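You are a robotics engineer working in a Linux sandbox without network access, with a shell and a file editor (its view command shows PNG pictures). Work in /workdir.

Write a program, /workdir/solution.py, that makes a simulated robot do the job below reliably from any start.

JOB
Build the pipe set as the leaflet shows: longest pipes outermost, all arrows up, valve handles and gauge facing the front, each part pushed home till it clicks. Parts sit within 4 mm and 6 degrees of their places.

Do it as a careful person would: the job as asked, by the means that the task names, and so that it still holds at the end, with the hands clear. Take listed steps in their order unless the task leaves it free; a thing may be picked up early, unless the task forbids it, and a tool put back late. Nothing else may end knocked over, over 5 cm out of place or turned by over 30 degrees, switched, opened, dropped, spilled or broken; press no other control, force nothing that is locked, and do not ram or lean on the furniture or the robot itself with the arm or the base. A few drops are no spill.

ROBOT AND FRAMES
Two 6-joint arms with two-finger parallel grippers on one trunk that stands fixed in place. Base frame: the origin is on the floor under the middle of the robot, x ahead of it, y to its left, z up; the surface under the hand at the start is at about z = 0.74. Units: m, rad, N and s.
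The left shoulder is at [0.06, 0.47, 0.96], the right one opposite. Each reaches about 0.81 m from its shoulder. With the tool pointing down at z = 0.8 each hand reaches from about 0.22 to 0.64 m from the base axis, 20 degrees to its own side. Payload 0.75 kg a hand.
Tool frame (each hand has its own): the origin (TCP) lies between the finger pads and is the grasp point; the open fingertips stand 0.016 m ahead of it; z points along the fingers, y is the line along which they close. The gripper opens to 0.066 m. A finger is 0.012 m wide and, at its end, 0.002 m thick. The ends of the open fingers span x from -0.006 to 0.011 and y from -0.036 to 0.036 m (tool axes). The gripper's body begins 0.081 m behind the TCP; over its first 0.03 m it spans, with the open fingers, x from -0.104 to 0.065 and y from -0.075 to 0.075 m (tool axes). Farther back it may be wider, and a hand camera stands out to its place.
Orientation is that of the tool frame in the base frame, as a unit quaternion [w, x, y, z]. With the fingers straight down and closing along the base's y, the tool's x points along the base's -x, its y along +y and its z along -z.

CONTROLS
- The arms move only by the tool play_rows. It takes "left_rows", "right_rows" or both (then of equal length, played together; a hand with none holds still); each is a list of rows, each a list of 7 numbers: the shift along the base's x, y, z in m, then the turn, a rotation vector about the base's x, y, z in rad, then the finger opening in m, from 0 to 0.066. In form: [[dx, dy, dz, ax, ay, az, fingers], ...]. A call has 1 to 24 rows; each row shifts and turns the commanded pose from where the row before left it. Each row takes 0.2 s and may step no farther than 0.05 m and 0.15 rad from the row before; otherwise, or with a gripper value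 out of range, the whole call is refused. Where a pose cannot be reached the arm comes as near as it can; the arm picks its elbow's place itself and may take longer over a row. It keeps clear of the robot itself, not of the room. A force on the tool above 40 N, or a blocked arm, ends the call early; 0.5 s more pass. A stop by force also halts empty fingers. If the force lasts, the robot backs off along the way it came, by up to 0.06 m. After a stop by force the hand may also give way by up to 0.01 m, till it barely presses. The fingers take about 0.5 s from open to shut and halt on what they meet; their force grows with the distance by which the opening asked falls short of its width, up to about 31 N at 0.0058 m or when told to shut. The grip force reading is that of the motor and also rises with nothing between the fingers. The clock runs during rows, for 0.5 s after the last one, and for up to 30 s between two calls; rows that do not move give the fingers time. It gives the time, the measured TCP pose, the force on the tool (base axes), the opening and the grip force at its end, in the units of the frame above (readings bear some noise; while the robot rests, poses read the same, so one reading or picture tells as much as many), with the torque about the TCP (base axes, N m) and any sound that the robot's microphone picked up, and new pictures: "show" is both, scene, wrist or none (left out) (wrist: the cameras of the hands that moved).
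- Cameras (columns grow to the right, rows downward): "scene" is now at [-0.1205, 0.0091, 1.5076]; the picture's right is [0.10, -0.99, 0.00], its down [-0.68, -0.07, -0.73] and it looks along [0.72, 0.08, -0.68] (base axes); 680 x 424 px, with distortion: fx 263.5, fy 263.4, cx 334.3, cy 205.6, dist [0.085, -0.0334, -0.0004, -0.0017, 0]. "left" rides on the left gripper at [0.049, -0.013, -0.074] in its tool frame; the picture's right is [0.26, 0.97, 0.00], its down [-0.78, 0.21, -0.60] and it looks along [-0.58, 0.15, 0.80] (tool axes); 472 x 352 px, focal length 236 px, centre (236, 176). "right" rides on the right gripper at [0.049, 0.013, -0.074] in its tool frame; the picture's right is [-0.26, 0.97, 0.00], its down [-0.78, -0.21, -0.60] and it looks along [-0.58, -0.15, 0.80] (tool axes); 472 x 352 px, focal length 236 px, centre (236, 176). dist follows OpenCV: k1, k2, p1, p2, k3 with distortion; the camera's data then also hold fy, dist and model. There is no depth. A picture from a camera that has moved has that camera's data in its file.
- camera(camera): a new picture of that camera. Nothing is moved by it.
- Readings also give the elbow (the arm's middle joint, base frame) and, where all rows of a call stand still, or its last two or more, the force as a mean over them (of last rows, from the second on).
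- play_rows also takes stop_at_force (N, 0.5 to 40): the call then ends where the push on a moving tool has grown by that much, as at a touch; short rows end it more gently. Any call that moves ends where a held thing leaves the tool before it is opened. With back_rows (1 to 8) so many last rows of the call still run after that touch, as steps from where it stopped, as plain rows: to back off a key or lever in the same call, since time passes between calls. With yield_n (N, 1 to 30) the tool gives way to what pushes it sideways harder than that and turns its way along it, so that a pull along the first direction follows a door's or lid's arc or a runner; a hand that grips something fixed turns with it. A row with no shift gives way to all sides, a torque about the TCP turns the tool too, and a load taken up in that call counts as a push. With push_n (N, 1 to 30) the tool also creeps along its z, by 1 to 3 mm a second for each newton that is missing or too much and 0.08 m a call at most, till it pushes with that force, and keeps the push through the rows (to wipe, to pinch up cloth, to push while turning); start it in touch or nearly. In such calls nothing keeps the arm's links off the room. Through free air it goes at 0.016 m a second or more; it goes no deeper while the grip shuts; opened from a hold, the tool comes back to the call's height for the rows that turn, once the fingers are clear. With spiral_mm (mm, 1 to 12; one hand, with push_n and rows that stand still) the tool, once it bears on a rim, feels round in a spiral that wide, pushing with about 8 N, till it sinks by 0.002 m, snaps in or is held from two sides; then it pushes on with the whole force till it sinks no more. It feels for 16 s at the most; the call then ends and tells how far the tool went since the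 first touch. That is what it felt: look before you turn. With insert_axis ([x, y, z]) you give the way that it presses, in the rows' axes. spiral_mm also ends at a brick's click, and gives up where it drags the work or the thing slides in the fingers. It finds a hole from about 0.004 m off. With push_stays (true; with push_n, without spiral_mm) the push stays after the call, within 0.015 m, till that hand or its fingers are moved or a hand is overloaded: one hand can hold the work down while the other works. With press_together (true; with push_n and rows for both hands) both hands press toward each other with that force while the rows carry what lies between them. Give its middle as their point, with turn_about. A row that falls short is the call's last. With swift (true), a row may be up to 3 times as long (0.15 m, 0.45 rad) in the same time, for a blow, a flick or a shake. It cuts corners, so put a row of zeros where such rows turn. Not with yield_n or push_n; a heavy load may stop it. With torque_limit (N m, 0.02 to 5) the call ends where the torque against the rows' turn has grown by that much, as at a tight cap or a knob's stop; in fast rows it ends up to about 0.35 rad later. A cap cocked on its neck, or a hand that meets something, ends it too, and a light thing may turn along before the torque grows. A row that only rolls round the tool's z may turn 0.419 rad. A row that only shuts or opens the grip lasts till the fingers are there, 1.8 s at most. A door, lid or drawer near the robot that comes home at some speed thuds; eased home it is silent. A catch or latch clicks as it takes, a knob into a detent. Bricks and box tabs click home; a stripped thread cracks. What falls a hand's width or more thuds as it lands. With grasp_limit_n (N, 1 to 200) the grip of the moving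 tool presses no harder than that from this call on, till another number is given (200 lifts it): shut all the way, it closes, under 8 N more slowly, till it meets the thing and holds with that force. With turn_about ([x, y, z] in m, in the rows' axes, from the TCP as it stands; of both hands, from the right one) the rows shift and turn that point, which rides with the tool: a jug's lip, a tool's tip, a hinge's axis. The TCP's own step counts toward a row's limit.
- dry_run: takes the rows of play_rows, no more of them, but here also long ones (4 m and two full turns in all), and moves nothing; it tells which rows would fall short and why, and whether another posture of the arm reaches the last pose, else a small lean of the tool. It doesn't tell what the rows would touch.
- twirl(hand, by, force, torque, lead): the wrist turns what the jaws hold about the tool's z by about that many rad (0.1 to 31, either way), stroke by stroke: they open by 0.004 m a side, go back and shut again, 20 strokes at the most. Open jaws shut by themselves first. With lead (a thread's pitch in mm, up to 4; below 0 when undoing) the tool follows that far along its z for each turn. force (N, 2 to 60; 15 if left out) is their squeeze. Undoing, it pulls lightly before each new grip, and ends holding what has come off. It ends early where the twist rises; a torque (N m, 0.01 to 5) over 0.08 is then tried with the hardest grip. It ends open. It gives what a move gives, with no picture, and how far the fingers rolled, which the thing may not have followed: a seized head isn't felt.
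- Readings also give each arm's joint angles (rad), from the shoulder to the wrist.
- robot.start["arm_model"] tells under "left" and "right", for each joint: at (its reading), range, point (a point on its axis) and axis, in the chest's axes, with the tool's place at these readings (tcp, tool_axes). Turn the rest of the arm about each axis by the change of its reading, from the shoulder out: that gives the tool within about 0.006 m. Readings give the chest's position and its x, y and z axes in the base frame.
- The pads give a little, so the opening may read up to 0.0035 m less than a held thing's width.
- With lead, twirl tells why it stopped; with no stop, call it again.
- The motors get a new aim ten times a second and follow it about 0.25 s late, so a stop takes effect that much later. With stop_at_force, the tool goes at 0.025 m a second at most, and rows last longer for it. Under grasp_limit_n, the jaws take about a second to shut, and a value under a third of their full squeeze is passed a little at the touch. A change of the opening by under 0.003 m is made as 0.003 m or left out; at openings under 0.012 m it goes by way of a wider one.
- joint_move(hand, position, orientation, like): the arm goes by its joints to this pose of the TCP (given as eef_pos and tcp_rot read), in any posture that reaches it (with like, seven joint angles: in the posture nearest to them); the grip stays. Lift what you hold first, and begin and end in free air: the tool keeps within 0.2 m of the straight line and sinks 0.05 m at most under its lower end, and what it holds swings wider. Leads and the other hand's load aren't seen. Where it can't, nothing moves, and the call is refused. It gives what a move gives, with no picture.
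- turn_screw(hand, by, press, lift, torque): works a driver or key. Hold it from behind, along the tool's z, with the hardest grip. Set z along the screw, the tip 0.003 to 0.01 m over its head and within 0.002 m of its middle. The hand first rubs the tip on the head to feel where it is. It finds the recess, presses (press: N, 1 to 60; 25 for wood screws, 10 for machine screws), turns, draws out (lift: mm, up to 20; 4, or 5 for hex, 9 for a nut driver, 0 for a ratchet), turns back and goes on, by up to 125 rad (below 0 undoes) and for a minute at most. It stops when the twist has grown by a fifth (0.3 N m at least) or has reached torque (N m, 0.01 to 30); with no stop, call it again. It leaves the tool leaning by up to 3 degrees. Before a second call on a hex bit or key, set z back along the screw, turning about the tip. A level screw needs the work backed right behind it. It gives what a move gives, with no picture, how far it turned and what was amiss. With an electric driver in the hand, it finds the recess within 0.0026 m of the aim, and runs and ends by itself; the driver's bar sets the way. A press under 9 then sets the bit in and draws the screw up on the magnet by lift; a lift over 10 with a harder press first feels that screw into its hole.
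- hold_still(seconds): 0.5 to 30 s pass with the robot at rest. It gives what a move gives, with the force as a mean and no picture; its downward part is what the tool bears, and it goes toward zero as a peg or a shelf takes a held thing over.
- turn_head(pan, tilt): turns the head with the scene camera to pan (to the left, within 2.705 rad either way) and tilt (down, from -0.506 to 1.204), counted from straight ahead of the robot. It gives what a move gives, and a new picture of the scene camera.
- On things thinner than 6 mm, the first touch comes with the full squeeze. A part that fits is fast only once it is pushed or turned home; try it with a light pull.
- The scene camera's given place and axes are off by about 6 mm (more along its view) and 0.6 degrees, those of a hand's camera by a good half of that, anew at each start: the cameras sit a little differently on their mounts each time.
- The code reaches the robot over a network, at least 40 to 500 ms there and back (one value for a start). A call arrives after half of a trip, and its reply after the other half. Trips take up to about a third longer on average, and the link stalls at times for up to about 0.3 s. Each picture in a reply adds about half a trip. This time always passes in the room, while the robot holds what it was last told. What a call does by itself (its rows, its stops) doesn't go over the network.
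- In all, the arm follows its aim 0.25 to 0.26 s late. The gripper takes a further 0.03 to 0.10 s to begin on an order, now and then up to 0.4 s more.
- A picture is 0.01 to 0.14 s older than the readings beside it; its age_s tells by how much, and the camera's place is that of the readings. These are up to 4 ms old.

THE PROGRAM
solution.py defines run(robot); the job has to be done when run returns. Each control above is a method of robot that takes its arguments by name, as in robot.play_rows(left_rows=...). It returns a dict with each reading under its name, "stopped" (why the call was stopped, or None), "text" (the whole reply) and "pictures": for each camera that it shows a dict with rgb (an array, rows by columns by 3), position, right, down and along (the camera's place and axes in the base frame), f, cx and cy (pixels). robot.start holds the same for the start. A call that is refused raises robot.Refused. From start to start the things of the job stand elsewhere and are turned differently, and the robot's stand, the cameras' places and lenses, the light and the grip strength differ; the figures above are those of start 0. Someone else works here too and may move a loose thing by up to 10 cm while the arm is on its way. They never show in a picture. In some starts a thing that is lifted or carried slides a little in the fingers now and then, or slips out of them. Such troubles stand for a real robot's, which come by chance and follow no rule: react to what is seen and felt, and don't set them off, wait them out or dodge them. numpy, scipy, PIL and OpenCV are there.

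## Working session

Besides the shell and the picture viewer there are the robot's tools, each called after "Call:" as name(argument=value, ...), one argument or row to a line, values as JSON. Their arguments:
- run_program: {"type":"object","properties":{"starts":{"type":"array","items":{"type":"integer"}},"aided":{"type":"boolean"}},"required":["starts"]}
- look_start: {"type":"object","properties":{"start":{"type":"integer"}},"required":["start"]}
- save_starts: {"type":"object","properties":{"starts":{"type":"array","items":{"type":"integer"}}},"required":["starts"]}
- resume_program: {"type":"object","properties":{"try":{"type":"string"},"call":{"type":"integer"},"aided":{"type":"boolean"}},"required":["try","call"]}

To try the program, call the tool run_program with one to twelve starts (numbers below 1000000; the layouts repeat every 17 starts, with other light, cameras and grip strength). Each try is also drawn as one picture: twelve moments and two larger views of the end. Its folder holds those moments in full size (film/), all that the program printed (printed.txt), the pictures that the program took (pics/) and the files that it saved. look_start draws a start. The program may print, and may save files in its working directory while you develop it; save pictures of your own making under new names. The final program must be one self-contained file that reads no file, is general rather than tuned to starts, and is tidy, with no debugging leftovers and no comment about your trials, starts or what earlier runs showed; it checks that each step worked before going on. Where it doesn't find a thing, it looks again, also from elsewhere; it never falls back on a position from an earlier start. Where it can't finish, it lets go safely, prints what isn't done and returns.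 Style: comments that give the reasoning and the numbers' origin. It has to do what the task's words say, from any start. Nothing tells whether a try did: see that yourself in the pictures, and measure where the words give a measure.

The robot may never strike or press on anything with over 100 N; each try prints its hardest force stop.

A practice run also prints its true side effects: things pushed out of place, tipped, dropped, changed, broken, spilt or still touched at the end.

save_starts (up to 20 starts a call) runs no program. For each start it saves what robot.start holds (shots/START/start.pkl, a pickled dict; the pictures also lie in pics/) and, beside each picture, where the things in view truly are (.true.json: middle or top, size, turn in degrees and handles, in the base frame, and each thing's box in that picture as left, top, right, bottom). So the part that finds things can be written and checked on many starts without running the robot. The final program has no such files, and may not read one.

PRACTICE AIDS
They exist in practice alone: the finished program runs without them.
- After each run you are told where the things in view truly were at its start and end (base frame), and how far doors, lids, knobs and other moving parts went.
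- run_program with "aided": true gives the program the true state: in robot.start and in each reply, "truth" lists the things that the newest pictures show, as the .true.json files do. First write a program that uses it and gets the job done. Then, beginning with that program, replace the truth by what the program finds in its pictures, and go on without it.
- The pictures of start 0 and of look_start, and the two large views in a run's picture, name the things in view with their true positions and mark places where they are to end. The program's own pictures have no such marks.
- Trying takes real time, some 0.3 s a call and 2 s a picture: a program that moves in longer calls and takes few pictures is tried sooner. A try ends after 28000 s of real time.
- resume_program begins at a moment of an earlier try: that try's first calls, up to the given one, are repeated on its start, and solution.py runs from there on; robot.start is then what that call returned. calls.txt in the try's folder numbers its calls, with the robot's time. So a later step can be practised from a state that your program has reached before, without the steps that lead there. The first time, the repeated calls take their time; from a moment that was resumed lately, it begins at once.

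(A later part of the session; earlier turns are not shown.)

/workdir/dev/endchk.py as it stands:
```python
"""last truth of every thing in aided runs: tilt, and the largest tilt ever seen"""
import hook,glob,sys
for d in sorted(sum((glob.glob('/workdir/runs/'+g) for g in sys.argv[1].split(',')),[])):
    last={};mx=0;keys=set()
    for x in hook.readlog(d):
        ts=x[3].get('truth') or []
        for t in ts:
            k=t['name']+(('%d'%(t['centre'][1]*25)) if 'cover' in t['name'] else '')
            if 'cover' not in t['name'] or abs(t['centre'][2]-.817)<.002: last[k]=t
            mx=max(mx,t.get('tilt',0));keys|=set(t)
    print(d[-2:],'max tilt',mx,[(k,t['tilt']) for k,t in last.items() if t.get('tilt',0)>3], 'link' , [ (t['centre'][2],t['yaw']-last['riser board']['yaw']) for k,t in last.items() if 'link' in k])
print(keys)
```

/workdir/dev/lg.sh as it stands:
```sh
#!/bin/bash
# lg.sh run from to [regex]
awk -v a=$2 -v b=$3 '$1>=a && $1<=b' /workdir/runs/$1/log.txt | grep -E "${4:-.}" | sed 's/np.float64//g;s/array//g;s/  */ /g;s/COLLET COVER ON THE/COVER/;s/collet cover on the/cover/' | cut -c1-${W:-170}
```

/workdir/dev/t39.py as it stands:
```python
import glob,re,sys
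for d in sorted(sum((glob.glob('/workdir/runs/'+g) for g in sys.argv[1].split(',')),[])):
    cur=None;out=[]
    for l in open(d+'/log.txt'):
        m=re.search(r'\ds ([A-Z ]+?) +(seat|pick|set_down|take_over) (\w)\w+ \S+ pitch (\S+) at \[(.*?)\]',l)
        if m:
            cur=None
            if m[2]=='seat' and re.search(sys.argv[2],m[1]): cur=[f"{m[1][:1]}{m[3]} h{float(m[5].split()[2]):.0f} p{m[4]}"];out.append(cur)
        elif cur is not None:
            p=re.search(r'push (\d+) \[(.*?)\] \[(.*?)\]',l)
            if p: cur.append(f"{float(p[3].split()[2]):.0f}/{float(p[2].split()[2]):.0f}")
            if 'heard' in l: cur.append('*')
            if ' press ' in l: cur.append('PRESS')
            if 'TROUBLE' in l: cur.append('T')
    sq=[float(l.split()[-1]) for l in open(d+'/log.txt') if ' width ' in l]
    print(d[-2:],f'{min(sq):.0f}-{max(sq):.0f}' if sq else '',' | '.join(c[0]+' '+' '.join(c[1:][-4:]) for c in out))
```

Call:
run_program(
  starts=[53,54,55,56,57,58,59,60,61,62,63,64],
  aided=true,
)

```text
start 53: the program ran to its end; ended at 1577 s after 574 calls; force stops 0; side effects: none; picture: runs/023_start53/film.png
truly, at the start (base frame, m): riser board middle [0.452, 0.029, 0.777], turned -95.0 degrees; red taped copper pipe middle [0.34, 0.393, 0.792], turned -98.0 degrees; blue taped copper pipe middle [0.326, 0.294, 0.786], turned -98.0 degrees; long copper pipe middle [0.411, 0.434, 0.804], turned -98.0 degrees; long plastic pipe middle [0.404, 0.384, 0.804], turned -98.0 degrees; red collet cover middle [0.563, 0.054, 0.747], turned -47.0 degrees; red collet cover middle [0.276, -0.121, 0.747], turned 24.0 degrees; blue collet cover middle [0.342, -0.156, 0.747], turned 17.0 degrees; blue collet cover middle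 [0.307, -0.277, 0.747], turned 141.0 degrees; red service valve middle [0.397, -0.261, 0.79], turned -93.0 degrees; blue service valve middle [0.391, -0.397, 0.79], turned -93.0 degrees; check valve middle [0.398, -0.33, 0.793], turned -93.0 degrees; push-on gauge middle [0.479, -0.411, 0.803], turned -93.0 degrees; red taped plastic pipe middle [0.397, 0.335, 0.786], turned -98.0 degrees; blue taped plastic pipe middle [0.348, 0.443, 0.792], turned -98.0 degrees; grey blanking plug middle [0.56, 0.288, 0.749], turned -60.0 degrees
truly, at the end (base frame, m): riser board middle [0.451, 0.033, 0.777], turned -95.0 degrees; red taped copper pipe middle [0.46, 0.077, 0.835], turned 115.0 degrees; blue taped copper pipe middle [0.453, -0.012, 0.829], turned 146.0 degrees; long copper pipe middle [0.467, 0.167, 0.847], turned -97.0 degrees; long plastic pipe middle [0.445, -0.102, 0.847], turned -64.0 degrees; red collet cover middle [0.467, 0.167, 0.817], turned -72.0 degrees; red collet cover middle [0.46, 0.077, 0.817], turned 128.0 degrees; blue collet cover middle [0.445, -0.102, 0.817], turned 28.0 degrees; blue collet cover middle [0.453, -0.012, 0.817], turned 176.0 degrees; red service valve middle [0.455, 0.078, 0.893], turned -94.0 degrees; blue service valve middle [0.448, -0.012, 0.881], turned -93.0 degrees; check valve middle [0.467, 0.167, 0.92], turned 1.0 degrees; push-on gauge middle [0.445, -0.102, 0.93], turned -93.0 degrees; red taped plastic pipe middle [0.46, 0.077, 0.945], turned -72.0 degrees; blue taped plastic pipe middle [0.453, -0.012, 0.939], turned 125.0 degrees; grey blanking plug middle [0.467, 0.167, 0.958], turned 125.0 degrees
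16 of 16 parts have clicked home.
END calls 574 sim 1577 cpu 173 real 2004 MB 303

start 54: the program ran to its end; ended at 1537 s after 612 calls; force stops 0; side effects: none; picture: runs/023_start54/film.png
truly, at the start (base frame, m): riser board middle [0.495, 0.02, 0.777], turned -90.0 degrees; red taped copper pipe middle [0.404, 0.411, 0.792], turned -61.0 degrees; blue taped copper pipe middle [0.452, 0.323, 0.786], turned -61.0 degrees; long copper pipe middle [0.436, 0.486, 0.804], turned -61.0 degrees; long plastic pipe middle [0.46, 0.442, 0.804], turned -61.0 degrees; red collet cover middle [0.368, 0.069, 0.747], turned -46.0 degrees; red collet cover middle [0.322, -0.154, 0.747], turned -156.0 degrees; blue collet cover middle [0.617, 0.068, 0.747], turned 164.0 degrees; blue collet cover middle [0.365, 0.127, 0.747], turned 34.0 degrees; red service valve middle [0.401, -0.171, 0.754], turned 86.0 degrees; blue service valve middle [0.364, -0.455, 0.759], turned -113.0 degrees; check valve middle [0.365, -0.337, 0.793], turned -79.0 degrees; push-on gauge middle [0.462, -0.398, 0.803], turned -79.0 degrees; red taped plastic pipe middle [0.484, 0.398, 0.786], turned -61.0 degrees; blue taped plastic pipe middle [0.379, 0.455, 0.792], turned -61.0 degrees; grey blanking plug middle [0.413, 0.191, 0.749], turned -68.0 degrees
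truly, at the end (base frame, m): riser board middle [0.493, 0.02, 0.777], turned -90.0 degrees; red taped copper pipe middle [0.498, 0.065, 0.835], turned -134.0 degrees; blue taped copper pipe middle [0.498, -0.025, 0.829], turned -177.0 degrees; long copper pipe middle [0.497, 0.155, 0.847], turned -48.0 degrees; long plastic pipe middle [0.499, -0.115, 0.847], turned 10.0 degrees; red collet cover middle [0.497, 0.155, 0.817], turned -145.0 degrees; red collet cover middle [0.498, 0.065, 0.817], turned -85.0 degrees; blue collet cover middle [0.499, -0.115, 0.817], turned -16.0 degrees; blue collet cover middle [0.498, -0.025, 0.817], turned 4.0 degrees; red service valve middle [0.493, 0.065, 0.893], turned -89.0 degrees; blue service valve middle [0.494, -0.025, 0.881], turned -90.0 degrees; check valve middle [0.497, 0.155, 0.92], turned 15.0 degrees; push-on gauge middle [0.499, -0.115, 0.93], turned -88.0 degrees; red taped plastic pipe middle [0.498, 0.065, 0.945], turned 141.0 degrees; blue taped plastic pipe middle [0.498, -0.025, 0.939], turned 157.0 degrees; grey blanking plug middle [0.497, 0.155, 0.958], turned 94.0 degrees
16 of 16 parts have clicked home.
END calls 612 sim 1537 cpu 179 real 2060 MB 204

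start 55: the program ran to its end; ended at 1503 s after 662 calls; force stops 0; side effects: none; picture: runs/023_start55/film.png
truly, at the start (base frame, m): riser board middle [0.555, 0.0, 0.777], turned 93.0 degrees; red taped copper pipe middle [0.348, 0.237, 0.792], turned -70.0 degrees; blue taped copper pipe middle [0.383, 0.143, 0.786], turned -70.0 degrees; long copper pipe middle [0.391, 0.306, 0.804], turned -70.0 degrees; long plastic pipe middle [0.408, 0.259, 0.804], turned -70.0 degrees; red collet cover middle [0.334, 0.025, 0.747], turned -102.0 degrees; red collet cover middle [0.297, -0.311, 0.747], turned -11.0 degrees; blue collet cover middle [0.366, -0.073, 0.747], turned -20.0 degrees; blue collet cover middle [0.29, -0.055, 0.747], turned 91.0 degrees; red service valve middle [0.403, -0.224, 0.754], turned 84.0 degrees; blue service valve middle [0.389, -0.413, 0.79], turned -91.0 degrees; check valve middle [0.377, -0.358, 0.765], turned 83.0 degrees; push-on gauge middle [0.478, -0.425, 0.803], turned -91.0 degrees; red taped plastic pipe middle [0.426, 0.212, 0.786], turned -70.0 degrees; blue taped plastic pipe middle [0.331, 0.284, 0.792], turned -70.0 degrees; grey blanking plug middle [0.459, 0.451, 0.749], turned 19.0 degrees
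truly, at the end (base frame, m): riser board middle [0.554, -0.004, 0.777], turned 93.0 degrees; red taped copper pipe middle [0.551, -0.049, 0.835], turned -164.0 degrees; blue taped copper pipe middle [0.546, 0.041, 0.829], turned -164.0 degrees; long copper pipe middle [0.556, -0.139, 0.847], turned 136.0 degrees; long plastic pipe middle [0.541, 0.131, 0.847], turned 26.0 degrees; red collet cover middle [0.556, -0.139, 0.817], turned -119.0 degrees; red collet cover middle [0.551, -0.049, 0.817], turned 20.0 degrees; blue collet cover middle [0.541, 0.131, 0.817], turned -5.0 degrees; blue collet cover middle [0.546, 0.041, 0.817], turned -160.0 degrees; red service valve middle [0.556, -0.049, 0.893], turned 92.0 degrees; blue service valve middle [0.551, 0.041, 0.881], turned 94.0 degrees; check valve middle [0.556, -0.139, 0.92], turned -88.0 degrees; push-on gauge middle [0.541, 0.131, 0.93], turned 92.0 degrees; red taped plastic pipe middle [0.551, -0.049, 0.945], turned -139.0 degrees; blue taped plastic pipe middle [0.546, 0.041, 0.939], turned 0.0 degrees; grey blanking plug middle [0.556, -0.139, 0.958], turned 159.0 degrees
Looking again: the collet cover on the red taped copper pipe is not where it was.
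Looking again: the fingers missed the blanking plug.
16 of 16 parts have clicked home.
END calls 662 sim 1503 cpu 181 real 2022 MB 329

start 56: the program ran to its end; ended at 1446 s after 541 calls; force stops 0; side effects: none; picture: runs/023_start56/film.png
truly, at the start (base frame, m): riser board middle [0.526, -0.019, 0.777], turned -83.0 degrees; red taped copper pipe middle [0.506, 0.389, 0.792], turned -112.0 degrees; blue taped copper pipe middle [0.469, 0.297, 0.786], turned -112.0 degrees; long copper pipe middle [0.585, 0.412, 0.804], turned -112.0 degrees; long plastic pipe middle [0.566, 0.365, 0.804], turned -112.0 degrees; red collet cover middle [0.396, -0.084, 0.747], turned 157.0 degrees; red collet cover middle [0.323, -0.263, 0.747], turned 65.0 degrees; blue collet cover middle [0.326, -0.106, 0.747], turned 7.0 degrees; blue collet cover middle [0.275, -0.065, 0.747], turned -136.0 degrees; red service valve middle [0.418, -0.287, 0.759], turned 163.0 degrees; blue service valve middle [0.417, -0.439, 0.79], turned -102.0 degrees; check valve middle [0.436, -0.374, 0.793], turned -102.0 degrees; push-on gauge middle [0.501, -0.468, 0.803], turned -102.0 degrees; red taped plastic pipe middle [0.547, 0.319, 0.786], turned -112.0 degrees; blue taped plastic pipe middle [0.525, 0.436, 0.792], turned -112.0 degrees; grey blanking plug middle [0.307, 0.05, 0.749], turned 3.0 degrees
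truly, at the end (base frame, m): riser board middle [0.527, -0.02, 0.777], turned -82.0 degrees; red taped copper pipe middle [0.526, 0.025, 0.835], turned 129.0 degrees; long copper pipe middle [0.514, 0.114, 0.847], turned -28.0 degrees; long plastic pipe middle [0.55, -0.153, 0.847], turned 22.0 degrees; red collet cover middle [0.514, 0.114, 0.817], turned 92.0 degrees; red collet cover middle [0.526, 0.025, 0.817], turned 157.0 degrees; blue collet cover middle [0.55, -0.153, 0.817], turned -132.0 degrees; blue collet cover middle [0.538, -0.064, 0.817], turned 102.0 degrees; red service valve middle [0.522, 0.025, 0.893], turned -82.0 degrees; blue service valve middle [0.533, -0.065, 0.881], turned -83.0 degrees; check valve middle [0.514, 0.114, 0.92], turned -36.0 degrees; push-on gauge middle [0.55, -0.153, 0.93], turned -81.0 degrees; red taped plastic pipe middle [0.526, 0.025, 0.945], turned -153.0 degrees; blue taped plastic pipe middle [0.538, -0.064, 0.939], turned 177.0 degrees; grey blanking plug middle [0.514, 0.114, 0.958], turned -178.0 degrees; test link middle [0.532, -0.02, 0.986], turned -83.0 degrees
16 of 16 parts have clicked home.
END calls 541 sim 1446 cpu 150 real 1855 MB 204

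start 57: the program ran to its end; ended at 1311 s after 545 calls; force stops 0; side effects: none; picture: runs/023_start57/film.png
truly, at the start (base frame, m): riser board middle [0.475, -0.014, 0.777], turned -90.0 degrees; red taped copper pipe middle [0.26, 0.34, 0.792], turned -108.0 degrees; blue taped copper pipe middle [0.229, 0.245, 0.786], turned -108.0 degrees; long copper pipe middle [0.337, 0.368, 0.804], turned -108.0 degrees; long plastic pipe middle [0.321, 0.321, 0.804], turned -108.0 degrees; red collet cover middle [0.276, -0.006, 0.747], turned -80.0 degrees; red collet cover middle [0.22, -0.327, 0.747], turned -41.0 degrees; blue collet cover middle [0.324, -0.067, 0.747], turned 28.0 degrees; blue collet cover middle [0.334, -0.194, 0.747], turned 86.0 degrees; red service valve middle [0.374, -0.292, 0.759], turned 23.0 degrees; blue service valve middle [0.354, -0.475, 0.79], turned -98.0 degrees; check valve middle [0.368, -0.408, 0.793], turned -98.0 degrees; push-on gauge middle [0.44, -0.497, 0.803], turned -98.0 degrees; red taped plastic pipe middle [0.306, 0.273, 0.786], turned -108.0 degrees; blue taped plastic pipe middle [0.276, 0.388, 0.792], turned -108.0 degrees; grey blanking plug middle [0.257, 0.078, 0.749], turned 129.0 degrees
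truly, at the end (base frame, m): riser board middle [0.476, -0.012, 0.777], turned -90.0 degrees; red taped copper pipe middle [0.481, 0.033, 0.835], turned 168.0 degrees; blue taped copper pipe middle [0.481, -0.057, 0.829], turned -41.0 degrees; long copper pipe middle [0.481, 0.123, 0.847], turned 8.0 degrees; long plastic pipe middle [0.48, -0.147, 0.847], turned -20.0 degrees; red collet cover middle [0.481, 0.123, 0.817], turned 53.0 degrees; red collet cover middle [0.481, 0.033, 0.817], turned -146.0 degrees; blue collet cover middle [0.481, -0.057, 0.817], turned -102.0 degrees; blue collet cover middle [0.48, -0.147, 0.817], turned -133.0 degrees; red service valve middle [0.476, 0.033, 0.893], turned -91.0 degrees; blue service valve middle [0.476, -0.057, 0.881], turned -90.0 degrees; check valve middle [0.481, 0.123, 0.92], turned 26.0 degrees; push-on gauge middle [0.48, -0.147, 0.93], turned -89.0 degrees; red taped plastic pipe middle [0.481, 0.033, 0.945], turned 134.0 degrees; blue taped plastic pipe middle [0.481, -0.057, 0.939], turned 131.0 degrees; grey blanking plug middle [0.481, 0.123, 0.958], turned 87.0 degrees
16 of 16 parts have clicked home.
END calls 545 sim 1311 cpu 159 real 1808 MB 215

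start 58: the program ran to its end; ended at 1548 s after 593 calls; force stops 0; side effects: none; picture: runs/023_start58/film.png
truly, at the start (base frame, m): riser board middle [0.532, 0.012, 0.777], turned -88.0 degrees; red taped copper pipe middle [0.448, 0.389, 0.792], turned -88.0 degrees; blue taped copper pipe middle [0.451, 0.289, 0.786], turned -88.0 degrees; long copper pipe middle [0.511, 0.441, 0.804], turned -88.0 degrees; long plastic pipe middle [0.512, 0.391, 0.804], turned -88.0 degrees; red collet cover middle [0.289, 0.29, 0.747], turned -168.0 degrees; red collet cover middle [0.421, -0.084, 0.747], turned 13.0 degrees; blue collet cover middle [0.418, 0.081, 0.747], turned -64.0 degrees; blue collet cover middle [0.339, -0.038, 0.747], turned 50.0 degrees; red service valve middle [0.395, -0.139, 0.754], turned 79.0 degrees; blue service valve middle [0.43, -0.419, 0.79], turned -110.0 degrees; check valve middle [0.457, -0.356, 0.793], turned -110.0 degrees; push-on gauge middle [0.51, -0.458, 0.803], turned -110.0 degrees; red taped plastic pipe middle [0.513, 0.341, 0.786], turned -88.0 degrees; blue taped plastic pipe middle [0.447, 0.439, 0.792], turned -88.0 degrees; grey blanking plug middle [0.57, 0.413, 0.749], turned -84.0 degrees
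truly, at the end (base frame, m): riser board middle [0.53, 0.014, 0.777], turned -88.0 degrees; red taped copper pipe middle [0.534, 0.059, 0.835], turned 125.0 degrees; blue taped copper pipe middle [0.537, -0.031, 0.829], turned -150.0 degrees; long copper pipe middle [0.531, 0.149, 0.847], turned -87.0 degrees; long plastic pipe middle [0.54, -0.121, 0.847], turned 171.0 degrees; red collet cover middle [0.534, 0.059, 0.817], turned -44.0 degrees; red collet cover middle [0.531, 0.149, 0.817], turned -47.0 degrees; blue collet cover middle [0.537, -0.031, 0.817], turned 24.0 degrees; blue collet cover middle [0.54, -0.121, 0.817], turned -104.0 degrees; red service valve middle [0.529, 0.059, 0.893], turned -89.0 degrees; blue service valve middle [0.532, -0.031, 0.881], turned -88.0 degrees; check valve middle [0.531, 0.149, 0.92], turned -5.0 degrees; push-on gauge middle [0.54, -0.121, 0.93], turned -85.0 degrees; red taped plastic pipe middle [0.534, 0.059, 0.945], turned -169.0 degrees; blue taped plastic pipe middle [0.537, -0.031, 0.939], turned 175.0 degrees; grey blanking plug middle [0.531, 0.149, 0.958], turned -175.0 degrees
Looking again: the test link is not where it was.
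16 of 16 parts have clicked home.
END calls 593 sim 1548 cpu 155 real 2051 MB 210

start 59: the program ran to its end; ended at 1534 s after 626 calls; force stops 0; side effects: none; picture: runs/023_start59/film.png
truly, at the start (base frame, m): riser board middle [0.495, 0.02, 0.777], turned -90.0 degrees; red taped copper pipe middle [0.388, 0.386, 0.792], turned -78.0 degrees; blue taped copper pipe middle [0.409, 0.289, 0.786], turned -78.0 degrees; long copper pipe middle [0.44, 0.449, 0.804], turned -78.0 degrees; long plastic pipe middle [0.451, 0.4, 0.804], turned -78.0 degrees; red collet cover middle [0.579, 0.038, 0.747], turned 50.0 degrees; red collet cover middle [0.314, -0.155, 0.747], turned -19.0 degrees; blue collet cover middle [0.32, 0.201, 0.747], turned 116.0 degrees; blue collet cover middle [0.261, -0.037, 0.747], turned -12.0 degrees; red service valve middle [0.399, -0.176, 0.754], turned 84.0 degrees; blue service valve middle [0.456, -0.414, 0.79], turned -115.0 degrees; check valve middle [0.489, -0.354, 0.793], turned -115.0 degrees; push-on gauge middle [0.533, -0.46, 0.803], turned -115.0 degrees; red taped plastic pipe middle [0.461, 0.351, 0.786], turned -78.0 degrees; blue taped plastic pipe middle [0.378, 0.435, 0.792], turned -78.0 degrees; grey blanking plug middle [0.346, -0.02, 0.749], turned -114.0 degrees
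truly, at the end (base frame, m): riser board middle [0.457, 0.012, 0.777], turned -88.0 degrees; red taped copper pipe middle [0.46, 0.057, 0.835], turned 109.0 degrees; blue taped copper pipe middle [0.463, -0.033, 0.829], turned -170.0 degrees; long copper pipe middle [0.457, 0.147, 0.847], turned -94.0 degrees; long plastic pipe middle [0.466, -0.123, 0.847], turned -43.0 degrees; red collet cover middle [0.457, 0.147, 0.817], turned -22.0 degrees; red collet cover middle [0.46, 0.057, 0.817], turned -136.0 degrees; blue collet cover middle [0.463, -0.033, 0.817], turned 67.0 degrees; blue collet cover middle [0.466, -0.123, 0.817], turned -156.0 degrees; red service valve middle [0.456, 0.057, 0.893], turned -88.0 degrees; blue service valve middle [0.459, -0.033, 0.881], turned -89.0 degrees; check valve middle [0.457, 0.147, 0.92], turned -32.0 degrees; push-on gauge middle [0.466, -0.123, 0.93], turned -86.0 degrees; red taped plastic pipe middle [0.46, 0.057, 0.945], turned 122.0 degrees; blue taped plastic pipe middle [0.463, -0.033, 0.939], turned -33.0 degrees; grey blanking plug middle [0.457, 0.147, 0.958], turned 101.0 degrees
16 of 16 parts have clicked home.
END calls 626 sim 1534 cpu 197 real 2025 MB 316

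start 60: the program ran to its end; ended at 1616 s after 690 calls; force stops 0; side effects: none; picture: runs/023_start60/film.png
truly, at the start (base frame, m): riser board middle [0.548, -0.051, 0.777], turned 4.0 degrees; red taped copper pipe middle [0.437, 0.422, 0.792], turned -71.0 degrees; blue taped copper pipe middle [0.47, 0.328, 0.786], turned -71.0 degrees; long copper pipe middle [0.48, 0.491, 0.804], turned -71.0 degrees; long plastic pipe middle [0.497, 0.443, 0.804], turned -71.0 degrees; red collet cover middle [0.45, 0.102, 0.747], turned 56.0 degrees; red collet cover middle [0.524, -0.174, 0.747], turned -37.0 degrees; blue collet cover middle [0.329, 0.375, 0.747], turned -145.0 degrees; blue collet cover middle [0.541, 0.076, 0.747], turned 173.0 degrees; red service valve middle [0.322, -0.181, 0.754], turned 46.0 degrees; blue service valve middle [0.289, -0.38, 0.79], turned -100.0 degrees; check valve middle [0.306, -0.314, 0.793], turned -100.0 degrees; push-on gauge middle [0.351, -0.4, 0.767], turned -40.0 degrees; red taped plastic pipe middle [0.514, 0.396, 0.786], turned -71.0 degrees; blue taped plastic pipe middle [0.42, 0.469, 0.792], turned -71.0 degrees; grey blanking plug middle [0.34, 0.291, 0.749], turned 106.0 degrees
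truly, at the end (base frame, m): riser board middle [0.456, -0.039, 0.777], turned -4.0 degrees; red taped copper pipe middle [0.412, -0.031, 0.835], turned -170.0 degrees; blue taped copper pipe middle [0.501, -0.037, 0.829], turned 159.0 degrees; long copper pipe middle [0.322, -0.025, 0.847], turned -64.0 degrees; long plastic pipe middle [0.591, -0.042, 0.847], turned -23.0 degrees; red collet cover middle [0.322, -0.025, 0.817], turned 36.0 degrees; red collet cover middle [0.412, -0.031, 0.817], turned 78.0 degrees; blue collet cover middle [0.501, -0.037, 0.817], turned -83.0 degrees; blue collet cover middle [0.591, -0.042, 0.817], turned 108.0 degrees; red service valve middle [0.411, -0.036, 0.893], turned -4.0 degrees; blue service valve middle [0.501, -0.041, 0.881], turned -4.0 degrees; check valve middle [0.322, -0.025, 0.92], turned -92.0 degrees; push-on gauge middle [0.591, -0.042, 0.93], turned -6.0 degrees; red taped plastic pipe middle [0.412, -0.031, 0.945], turned -173.0 degrees; blue taped plastic pipe middle [0.501, -0.036, 0.939], turned 146.0 degrees; grey blanking plug middle [0.322, -0.025, 0.958], turned 161.0 degrees
Looking again: the part has slipped out.
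16 of 16 parts have clicked home.
END calls 690 sim 1616 cpu 212 real 2143 MB 209

start 61: the program ran to its end; ended at 1540 s after 611 calls; force stops 0; side effects: none; picture: runs/023_start61/film.png
truly, at the start (base frame, m): riser board middle [0.477, 0.001, 0.777], turned -86.0 degrees; red taped copper pipe middle [0.416, 0.354, 0.792], turned -89.0 degrees; blue taped copper pipe middle [0.417, 0.254, 0.786], turned -89.0 degrees; long copper pipe middle [0.479, 0.405, 0.804], turned -89.0 degrees; long plastic pipe middle [0.48, 0.355, 0.804], turned -89.0 degrees; red collet cover middle [0.354, 0.228, 0.747], turned 85.0 degrees; red collet cover middle [0.6, -0.037, 0.747], turned 60.0 degrees; blue collet cover middle [0.314, -0.039, 0.747], turned -154.0 degrees; blue collet cover middle [0.327, 0.062, 0.747], turned 44.0 degrees; red service valve middle [0.472, -0.271, 0.79], turned -99.0 degrees; blue service valve middle [0.451, -0.405, 0.79], turned -99.0 degrees; check valve middle [0.371, -0.248, 0.755], turned 133.0 degrees; push-on gauge middle [0.537, -0.429, 0.803], turned -99.0 degrees; red taped plastic pipe middle [0.48, 0.305, 0.786], turned -89.0 degrees; blue taped plastic pipe middle [0.415, 0.404, 0.792], turned -89.0 degrees; grey blanking plug middle [0.577, 0.331, 0.749], turned -129.0 degrees
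truly, at the end (base frame, m): riser board middle [0.472, 0.002, 0.777], turned -86.0 degrees; red taped copper pipe middle [0.474, 0.047, 0.835], turned 109.0 degrees; blue taped copper pipe middle [0.48, -0.043, 0.829], turned 163.0 degrees; long copper pipe middle [0.467, 0.137, 0.847], turned -95.0 degrees; long plastic pipe middle [0.487, -0.132, 0.847], turned -31.0 degrees; red collet cover middle [0.467, 0.137, 0.817], turned 68.0 degrees; red collet cover middle [0.474, 0.047, 0.817], turned -111.0 degrees; blue collet cover middle [0.487, -0.132, 0.817], turned 74.0 degrees; blue collet cover middle [0.48, -0.043, 0.817], turned 20.0 degrees; red service valve middle [0.469, 0.047, 0.893], turned -86.0 degrees; blue service valve middle [0.476, -0.043, 0.881], turned -84.0 degrees; check valve middle [0.467, 0.137, 0.92], turned -115.0 degrees; push-on gauge middle [0.487, -0.132, 0.93], turned -84.0 degrees; red taped plastic pipe middle [0.474, 0.047, 0.945], turned 142.0 degrees; blue taped plastic pipe middle [0.48, -0.043, 0.939], turned -8.0 degrees; grey blanking plug middle [0.467, 0.137, 0.958], turned 71.0 degrees
16 of 16 parts have clicked home.
END calls 611 sim 1540 cpu 188 real 2008 MB 206

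start 62: the program ran to its end; ended at 1882 s after 698 calls; force stops 0; side effects: none; picture: runs/023_start62/film.png
truly, at the start (base frame, m): riser board middle [0.503, 0.028, 0.777], turned -88.0 degrees; red taped copper pipe middle [0.346, 0.405, 0.792], turned -123.0 degrees; blue taped copper pipe middle [0.291, 0.322, 0.786], turned -123.0 degrees; long copper pipe middle [0.427, 0.412, 0.804], turned -123.0 degrees; long plastic pipe middle [0.399, 0.37, 0.804], turned -123.0 degrees; red collet cover middle [0.356, -0.068, 0.747], turned 9.0 degrees; red collet cover middle [0.268, -0.133, 0.747], turned 57.0 degrees; blue collet cover middle [0.575, 0.279, 0.747], turned 67.0 degrees; blue collet cover middle [0.366, 0.161, 0.747], turned -95.0 degrees; red service valve middle [0.407, -0.287, 0.79], turned -120.0 degrees; blue service valve middle [0.306, -0.404, 0.76], turned 166.0 degrees; check valve middle [0.368, -0.326, 0.765], turned -114.0 degrees; push-on gauge middle [0.382, -0.429, 0.767], turned 170.0 degrees; red taped plastic pipe middle [0.372, 0.328, 0.786], turned -123.0 degrees; blue taped plastic pipe middle [0.373, 0.447, 0.792], turned -123.0 degrees; grey blanking plug middle [0.302, 0.091, 0.749], turned -150.0 degrees
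truly, at the end (base frame, m): riser board middle [0.499, 0.028, 0.777], turned -89.0 degrees; red taped copper pipe middle [0.503, 0.074, 0.835], turned 80.0 degrees; blue taped copper pipe middle [0.505, -0.016, 0.829], turned -56.0 degrees; long copper pipe middle [0.501, 0.164, 0.847], turned -106.0 degrees; long plastic pipe middle [0.507, -0.106, 0.847], turned 134.0 degrees; red collet cover middle [0.501, 0.164, 0.817], turned -52.0 degrees; red collet cover middle [0.503, 0.074, 0.817], turned 153.0 degrees; blue collet cover middle [0.505, -0.016, 0.817], turned 127.0 degrees; blue collet cover middle [0.507, -0.106, 0.817], turned 169.0 degrees; red service valve middle [0.498, 0.074, 0.893], turned -90.0 degrees; blue service valve middle [0.5, -0.017, 0.881], turned -88.0 degrees; check valve middle [0.501, 0.164, 0.92], turned -172.0 degrees; push-on gauge middle [0.507, -0.106, 0.93], turned -87.0 degrees; red taped plastic pipe middle [0.503, 0.074, 0.945], turned 90.0 degrees; blue taped plastic pipe middle [0.505, -0.017, 0.939], turned 98.0 degrees; grey blanking plug middle [0.501, 0.164, 0.958], turned -147.0 degrees
Looking again: the part has slipped out.
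Looking again: the gauge did not click.
16 of 16 parts have clicked home.
END calls 698 sim 1882 cpu 185 real 2304 MB 206

start 63: the program ran to its end; ended at 2284 s after 821 calls; force stops 0; side effects: none; picture: runs/023_start63/film.png
truly, at the start (base frame, m): riser board middle [0.508, 0.031, 0.777], turned -91.0 degrees; red taped copper pipe middle [0.45, 0.413, 0.792], turned -70.0 degrees; blue taped copper pipe middle [0.484, 0.319, 0.786], turned -70.0 degrees; long copper pipe middle [0.494, 0.482, 0.804], turned -70.0 degrees; long plastic pipe middle [0.511, 0.435, 0.804], turned -70.0 degrees; red collet cover middle [0.3, 0.351, 0.747], turned 111.0 degrees; red collet cover middle [0.419, 0.074, 0.747], turned 51.0 degrees; blue collet cover middle [0.397, 0.176, 0.747], turned 47.0 degrees; blue collet cover middle [0.346, 0.023, 0.747], turned -34.0 degrees; red service valve middle [0.338, -0.237, 0.759], turned 102.0 degrees; blue service valve middle [0.315, -0.411, 0.79], turned -102.0 degrees; check valve middle [0.333, -0.346, 0.793], turned -102.0 degrees; push-on gauge middle [0.399, -0.439, 0.803], turned -102.0 degrees; red taped plastic pipe middle [0.527, 0.388, 0.786], turned -70.0 degrees; blue taped plastic pipe middle [0.434, 0.46, 0.792], turned -70.0 degrees; grey blanking plug middle [0.28, 0.195, 0.749], turned -144.0 degrees
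truly, at the end (base frame, m): riser board middle [0.507, 0.034, 0.777], turned -91.0 degrees; red taped copper pipe middle [0.513, 0.079, 0.835], turned 134.0 degrees; blue taped copper pipe middle [0.512, -0.011, 0.829], turned -178.0 degrees; long copper pipe middle [0.515, 0.169, 0.847], turned -54.0 degrees; long plastic pipe middle [0.51, -0.101, 0.847], turned -17.0 degrees; red collet cover middle [0.513, 0.079, 0.817], turned 63.0 degrees; red collet cover middle [0.515, 0.169, 0.817], turned -51.0 degrees; blue collet cover middle [0.512, -0.011, 0.817], turned 11.0 degrees; blue collet cover middle [0.51, -0.101, 0.817], turned 42.0 degrees; red service valve middle [0.509, 0.079, 0.893], turned -91.0 degrees; blue service valve middle [0.507, -0.011, 0.881], turned -90.0 degrees; check valve middle [0.515, 0.169, 0.92], turned 73.0 degrees; push-on gauge middle [0.51, -0.101, 0.93], turned -88.0 degrees; red taped plastic pipe middle [0.513, 0.079, 0.945], turned 5.0 degrees; blue taped plastic pipe middle [0.512, -0.011, 0.939], turned 140.0 degrees; grey blanking plug middle [0.515, 0.169, 0.958], turned 75.0 degrees
Looking again: the blue service valve is not where it was.
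Looking again: the fingers missed the check valve.
Looking again: the right arm cannot reach along that line.
Looking again: the right arm cannot reach along that line.
Looking again: the gauge caught on the rim.
Looking again: the gauge caught on the rim.
16 of 16 parts have clicked home.
END calls 821 sim 2284 cpu 217 real 2741 MB 201

start 64: the program ran to its end; ended at 1611 s after 669 calls; force stops 0; side effects: none; picture: runs/023_start64/film.png
truly, at the start (base frame, m): riser board middle [0.618, -0.071, 0.777], turned -159.0 degrees; red taped copper pipe middle [0.422, 0.274, 0.792], turned -77.0 degrees; blue taped copper pipe middle [0.443, 0.177, 0.786], turned -77.0 degrees; long copper pipe middle [0.473, 0.337, 0.804], turned -77.0 degrees; long plastic pipe middle [0.484, 0.288, 0.804], turned -77.0 degrees; red collet cover middle [0.308, 0.305, 0.747], turned -105.0 degrees; red collet cover middle [0.309, -0.116, 0.747], turned -39.0 degrees; blue collet cover middle [0.595, 0.121, 0.747], turned -114.0 degrees; blue collet cover middle [0.444, 0.087, 0.747], turned 79.0 degrees; red service valve middle [0.521, -0.303, 0.79], turned -105.0 degrees; blue service valve middle [0.485, -0.434, 0.79], turned -105.0 degrees; check valve middle [0.507, -0.37, 0.793], turned -105.0 degrees; push-on gauge middle [0.568, -0.467, 0.803], turned -105.0 degrees; red taped plastic pipe middle [0.495, 0.239, 0.786], turned -77.0 degrees; blue taped plastic pipe middle [0.411, 0.323, 0.792], turned -77.0 degrees; grey blanking plug middle [0.281, 0.002, 0.749], turned -178.0 degrees
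truly, at the end (base frame, m): riser board middle [0.502, -0.171, 0.777], turned -157.0 degrees; red taped copper pipe middle [0.545, -0.158, 0.835], turned 20.0 degrees; blue taped copper pipe middle [0.462, -0.194, 0.829], turned 71.0 degrees; long copper pipe middle [0.628, -0.123, 0.847], turned -140.0 degrees; long plastic pipe middle [0.38, -0.229, 0.847], turned -156.0 degrees; red collet cover middle [0.545, -0.158, 0.817], turned 60.0 degrees; red collet cover middle [0.325, -0.096, 0.747], turned -33.0 degrees; blue collet cover middle [0.462, -0.194, 0.817], turned -67.0 degrees; blue collet cover middle [0.444, 0.087, 0.747], turned 79.0 degrees; red service valve middle [0.521, -0.303, 0.79], turned -105.0 degrees; blue service valve middle [0.485, -0.434, 0.79], turned -105.0 degrees; check valve middle [0.507, -0.37, 0.793], turned -105.0 degrees; push-on gauge middle [0.568, -0.467, 0.803], turned -105.0 degrees; red taped plastic pipe middle [0.495, 0.239, 0.786], turned -77.0 degrees; blue taped plastic pipe middle [0.411, 0.323, 0.792], turned -78.0 degrees; grey blanking plug middle [0.281, 0.002, 0.749], turned -178.0 degrees
Looking again: a row fell short.
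Stopped: the work goes round in circles.
Not done: the collet cover on the long copper pipe is not fitted.
Not done: the collet cover on the long plastic pipe is not fitted.
Not done: the red service valve is not fitted.
Not done: the blue service valve is not fitted.
Not done: the check valve is not fitted.
Not done: the gauge is not fitted.
Not done: the red taped plastic pipe is not fitted.
Not done: the blue taped plastic pipe is not fitted.
Not done: the blanking plug is not fitted.
Not done: the test link is not fitted.
6 of 16 parts have clicked home.
END calls 669 sim 1611 cpu 272 real 2044 MB 207
```

```bash
cd /workdir/dev; ./lg.sh 023_start64 0 700 'board |BOARD|TROUBLE|[A-Z]{4}.* (pick|seat|set_down|take_over) |brush' | grep -v support | head -50
```

```text
 25 50s board [] 0.83 [1.3 1.3 1.4 1.4] [-115.5 -100.8 -0. 0. 0. 1.6] 0.68 []
 25 50s BOARD slide right 0.87
 52 174s RED TAPED COPPER PIPE pick left 6.03 pitch 45 at [-3.4 -3.6 86.9] q [-0.9 0.5 1.9 0.9 1.1 -2.3]
 60 191s RED TAPED COPPER PIPE take_over right 5.11 pitch -34 at [ 0. 0. 49.] q [0.6 0.5 1.5 0.7 1.3 1.8]
 75 223s RED TAPED COPPER PIPE seat right 1.15 pitch -61 at [ 1.7 0.1 52.2] q [ 0.9 0.8 1.5 -1.4 0.9 -1.1]
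 97 281s BLUE TAPED COPPER PIPE pick left 6.78 pitch 75 at [-5.8 -3.5 38.8] q [-1.1 0.9 1.7 1.5 1.3 -2.6]
 107 311s BLUE TAPED COPPER PIPE take_over right 5.29 pitch 54 at [ 1.7 0.6 76.8] q [ 0.6 0.5 1.5 1.1 0.8 -1.3]
 119 336s BLUE TAPED COPPER PIPE seat right 0.39 pitch 16 at [ 1.9 -2.8 77.9] q [ 0.7 0.5 1.5 -0.3 1. 1.1]
 139 381s LONG COPPER PIPE pick left 6.32 pitch 74 at [ 0. -0. 62.] q [ 0.1 0.9 1.6 -1.1 1.6 2.5]
 146 397s LONG COPPER PIPE take_over right 5.85 pitch -55 at [ 0. 0. 106.] q [0.7 0.7 1.1 1. 0.9 1.9]
 160 423s LONG COPPER PIPE seat right 1.09 pitch -46 at [ 0.8 0.9 110.8] q [ 0.7 0.8 1. -0.7 0.7 -2.1]
 183 482s LONG PLASTIC PIPE pick left 3.38 pitch 75 at [ 0. 0. 84.] q [ 0.1 0.8 1.7 -1.3 1.4 2.5]
 190 496s LONG PLASTIC PIPE seat left 2.9 pitch 77 at [ 1. 1.2 84.2] q [-1. 1.1 0.8 -1.8 0.4 2. ]
 205 526s TROUBLE a row fell short
 216 557s LONG PLASTIC PIPE set_down left 5.22 pitch 74 at [ 2.2 -1. 84. ] q [-1.2 0.8 1.6 1.9 1. -2.5]
 230 598s LONG PLASTIC PIPE pick right 0.63 pitch 30 at [-0. -0. 62.] q [ 0.8 0.8 1.4 0.6 0.8 -1.3]
 238 615s LONG PLASTIC PIPE seat right 0.35 pitch 32 at [-0.8 -1.3 61.6] q [ 0.9 0.5 1.7 -0.6 1.2 2.1]
 265 676s COVER RED TAPED COPPER PIPE pick left 10.22 pitch 15 at [ 1.4 1.1 14.8] q [-0.4 0.4 2.2 -0.4 0.7 2.4]
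 273 697s COVER RED TAPED COPPER PIPE set_down left 7.09 pitch 12 at [-1.8 1.8 16.6] q [-1. 0.9 1.1 -0. 0.9 -0.1]
 288 733s COVER RED TAPED COPPER PIPE pick right 3.11 pitch 30 at [-3.5 -0.3 14.1] q [ 1.1 0.9 1.4 -0.7 0.8 1.5]
 296 745s COVER RED TAPED COPPER PIPE seat right 0.77 pitch 29 at [ 4.1 3.9 16. ] q [ 0.5 0.7 1.3 0.5 0.8 -1.1]
 317 795s COVER BLUE TAPED COPPER PIPE pick left 10.32 pitch 30 at [-1.7 3. 14.1] q [-0.5 1. 1.1 -0.4 0.6 0.7]
 325 809s COVER BLUE TAPED COPPER PIPE set_down left 7.37 pitch 29 at [-2.8 0.4 14.2] q [-1.1 0.9 1.3 0.6 0.7 -1.3]
 339 845s COVER BLUE TAPED COPPER PIPE pick right 3.13 pitch 30 at [ 0.9 -3.4 14.1] q [ 0.8 0.9 1.3 0.7 0.8 -1.5]
 347 861s COVER BLUE TAPED COPPER PIPE seat right 0.76 pitch 29 at [ 0.7 4.2 15. ] q [ 0.4 0.7 1.4 0.6 1.1 -1.9]
 368 913s brush 2.0
 368 913s COVER LONG COPPER PIPE pick right 10.73 pitch 9 at [-0.6 1.3 16.9] q [ 1. 0.7 1.6 -0.2 0.9 2.1]
 375 930s brush 2.0
 375 930s COVER LONG COPPER PIPE set_down right 8.41 pitch 7 at [-1.3 1.3 18.4] q [ 1. 0.7 1.6 -0.2 0.9 1.7]
 388 958s brush 2.0
 388 958s COVER LONG COPPER PIPE pick right 10.74 pitch 9 at [-1.2 0.8 16.9] q [ 1. 0.7 1.6 -0.2 0.9 1.7]
 396 982s brush 2.0
 396 982s COVER LONG COPPER PIPE set_down right 8.59 pitch 6 at [-1.3 1.7 16.7] q [ 1. 0.7 1.6 -0.1 0.9 1.7]
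 408 1007s brush 2.0
 408 1007s COVER LONG COPPER PIPE pick right 10.68 pitch 21 at [-3. 1.2 16.4] q [ 1.1 0.7 1.6 -0.5 0.8 1.8]
 416 1031s brush 2.0
 416 1031s COVER LONG COPPER PIPE set_down right 8.44 pitch 18 at [ 2.3 -3.8 17.5] q [ 0.8 0.7 1.6 0.4 0.8 -1.7]
 429 1061s brush 2.0
 429 1061s COVER LONG COPPER PIPE pick right 10.69 pitch 21 at [-3. 1.2 16.4] q [ 1.1 0.7 1.6 -0.5 0.8 1.8]
 436 1080s brush 2.0
 436 1080s COVER LONG COPPER PIPE set_down right 8.3 pitch 18 at [-3.3 2.2 18.6] q [ 1.1 0.7 1.6 -0.4 0.8 1.8]
 447 1100s brush 2.0
 447 1100s COVER LONG COPPER PIPE pick right 10.67 pitch 21 at [-3. 1.2 16.4] q [ 1.1 0.7 1.6 -0.5 0.9 1.8]
 454 1120s brush 2.0
 454 1120s COVER LONG COPPER PIPE set_down right 8.36 pitch 18 at [-3.5 2. 18.1] q [ 1.1 0.7 1.6 -0.4 0.8 1.8]
 466 1142s brush 2.0
 466 1142s COVER LONG COPPER PIPE pick right 10.65 pitch 21 at [-3. 1.2 16.4] q [ 1.1 0.7 1.6 -0.5 0.8 1.8]
 476 1167s brush 2.0
 476 1167s COVER LONG COPPER PIPE set_down right 8.3 pitch 19 at [-1.6 1.3 18.8] q [ 1.1 0.7 1.6 -0.4 0.8 1.8]
 487 1188s brush 2.0
```

```bash
cd /workdir/dev; python3 endchk.py '023_*'; python3 t39.py '023_*' 'SERVICE|GAUGE'; grep -l leant ../runs/023_*/printed.txt ../runs/023_*/calls.txt; python3 t35.py '023_*' | sed 's/  */ /g'
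```

```text
53 max tilt 115 [('test link', 90)] link [(0.755, -83.0)]
54 max tilt 112 [] link []
55 max tilt 111 [] link []
56 max tilt 86 [] link []
57 max tilt 101 [] link []
58 max tilt 91 [] link []
59 max tilt 91 [] link []
60 max tilt 131 [] link []
61 max tilt 90 [] link []
62 max tilt 108 [] link [(1.027, 0.0)]
63 max tilt 109 [] link []
64 max tilt 85 [('grey blanking plug', 85)] link []
{'yaw', 'foot_top_z', 'size', 'name', 'centre', 'tilt'}
53 32-34 Rr h62 p45 18/1 20/1 * 19/-0 | Br h62 p15 13/1 * 24/0 | Gr h83 p15 15/0 * 15/-0
54 32-33 Rl h20 p105 15/1 16/1 * 30/-0 | Br h69 p46 16/1 * 21/0 | Gr h70 p15 * 19/-0
55 32-34 Rl h62 p45 16/0 20/-0 * 19/-1 | Br h66 p45 21/1 * 25/0 | Gl h22 p64 18/0 * 20/-6
56 29-30 Rr h67 p-46 16/1 22/1 * 24/-0 | Br h62 p31 17/1 * 26/-1 | Gr h85 p30 * 13/-2
57 33-34 Rr h65 p61 18/1 * 21/-0 | Br h62 p15 19/0 20/0 * 26/-1 | Gr h84 p14 13/0 * 17/-1
58 33-34 Rl h20 p91 18/1 13/2 * 23/0 | Br h62 p45 12/1 * 21/-0 | Gr h71 p30 19/-0 * 24/-1
59 31-33 Rl h61 p30 17/1 18/1 * 23/-1 | Br h19 p45 16/1 * 24/0 | Gr h84 p15 * 19/-0
60 32-34 Rl h69 p16 19/0 18/0 * 22/-1 | Br h61 p15 14/0 16/-0 * 24/-1 | Gl h41 p-60 14/-1 15/-1 * 16/-2
61 32-33 Rr h20 p45 20/-0 21/-1 * 23/-2 | Br h62 p16 20/1 * 21/-0 | Gr h68 p14 14/-0 * 19/-1
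62 33-34 Rr h61 p44 18/-0 17/-0 * 28/-2 | Bl h60 p30 13/1 22/0 * 20/-1 | Gr h21 p62 16/-3 17/-4 19/-6 T | Gr h70 p14 11/-0 * 17/-1
63 28-30 Rl h68 p15 22/-0 * 20/-1 T | Br h62 p30 16/1 * 23/0 | Gr h71 p15 T | Gr h70 p14 T | Gr h76 p15 T | Gr h70 p15 T | Gr h83 p45 18/0 * 24/-1
64 32-33 
53 Rr h62 p45 @ 324 0(-0.3) rel 1( 0.5) end 1 | Br h62 p15 @ 359 1(-0.2) rel 2( 1.0) end 2 | Gr h83 p15 @ 424 2(-0.1) rel 1( 0.7) end 2
54 Rl h20 p105 @ 361 0( 0.3) rel 0( 0.4) end 1 | Br h69 p46 @ 397 0( 0.1) rel 0( 0.1) end 0 | Gr h70 p15 @ 462 2( 0.0) rel 2(-0.1) end 2
55 Rl h62 p45 @ 373 -1( 0.2) rel -1( 0.2) end -1 | Br h66 p45 @ 409 0( 0.1) rel 1( 0.5) end 1 | Gl h22 p64 @ 489 1( 0.1) rel -1(-0.5) end -1
56 Rr h67 p-46 @ 294 1( 0.1) rel 0( 0.1) end 0 | Br h62 p31 @ 329 0( 0.1) rel 0(-0.4) end -1 | Gr h85 p30 @ 397 1(-0.4) rel 1( 1.0) end 1
57 Rr h65 p61 @ 286 -1(-0.1) rel -1(-0.4) end -1 | Br h62 p15 @ 315 1( 0.4) rel 1(-0.4) end 0 | Gr h84 p14 @ 382 2( 0.0) rel 1(-0.1) end 1
58 Rl h20 p91 @ 316 -1( 0.3) rel -1(-0.4) end -1 | Br h62 p45 @ 352 0( 0.2) rel 0( 0.1) end 0 | Gr h71 p30 @ 418 2(-0.2) rel 3( 1.7) end 3
59 Rl h61 p30 @ 370 0(-0.2) rel 0( 0.5) end 0 | Br h19 p45 @ 399 0(-0.0) rel 0( 0.0) end -1 | Gr h84 p15 @ 463 2( 0.1) rel 1( 1.1) end 2
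60 Rl h69 p16 @ 370 0(-0.2) rel 0( 0.5) end 0 | Br h61 p15 @ 428 -1( 0.0) rel -1(-0.2) end 0 | Gl h41 p-60 @ 508 1(-0.1) rel -2(-2.6) end -2
61 Rr h20 p45 @ 347 0( 0.1) rel 0( 0.5) end 0 | Br h62 p16 @ 380 2( 0.3) rel 2( 0.4) end 2 | Gr h68 p14 @ 455 2( 0.0) rel 2( 1.6) end 2
62 Rr h61 p44 @ 321 0( 0.3) rel -1(-1.1) end -1 | Bl h60 p30 @ 390 0(-0.3) rel 1( 0.9) end 1 | Gr h21 p62 @ 488 8( 0.5) rel 12( 2.7) end 2 | Gr h70 p14 @ 531 2( 0.0) rel 2( 1.6) end 2
63 Rl h68 p15 @ 311 -1(-0.2) rel 0( 0.2) end 0 | Br h62 p30 @ 354 1( 0.2) rel 1( 0.2) end 1 | Gr h83 p45 @ 651 4( 0.2) rel 4( 1.5) end 3
64 
```

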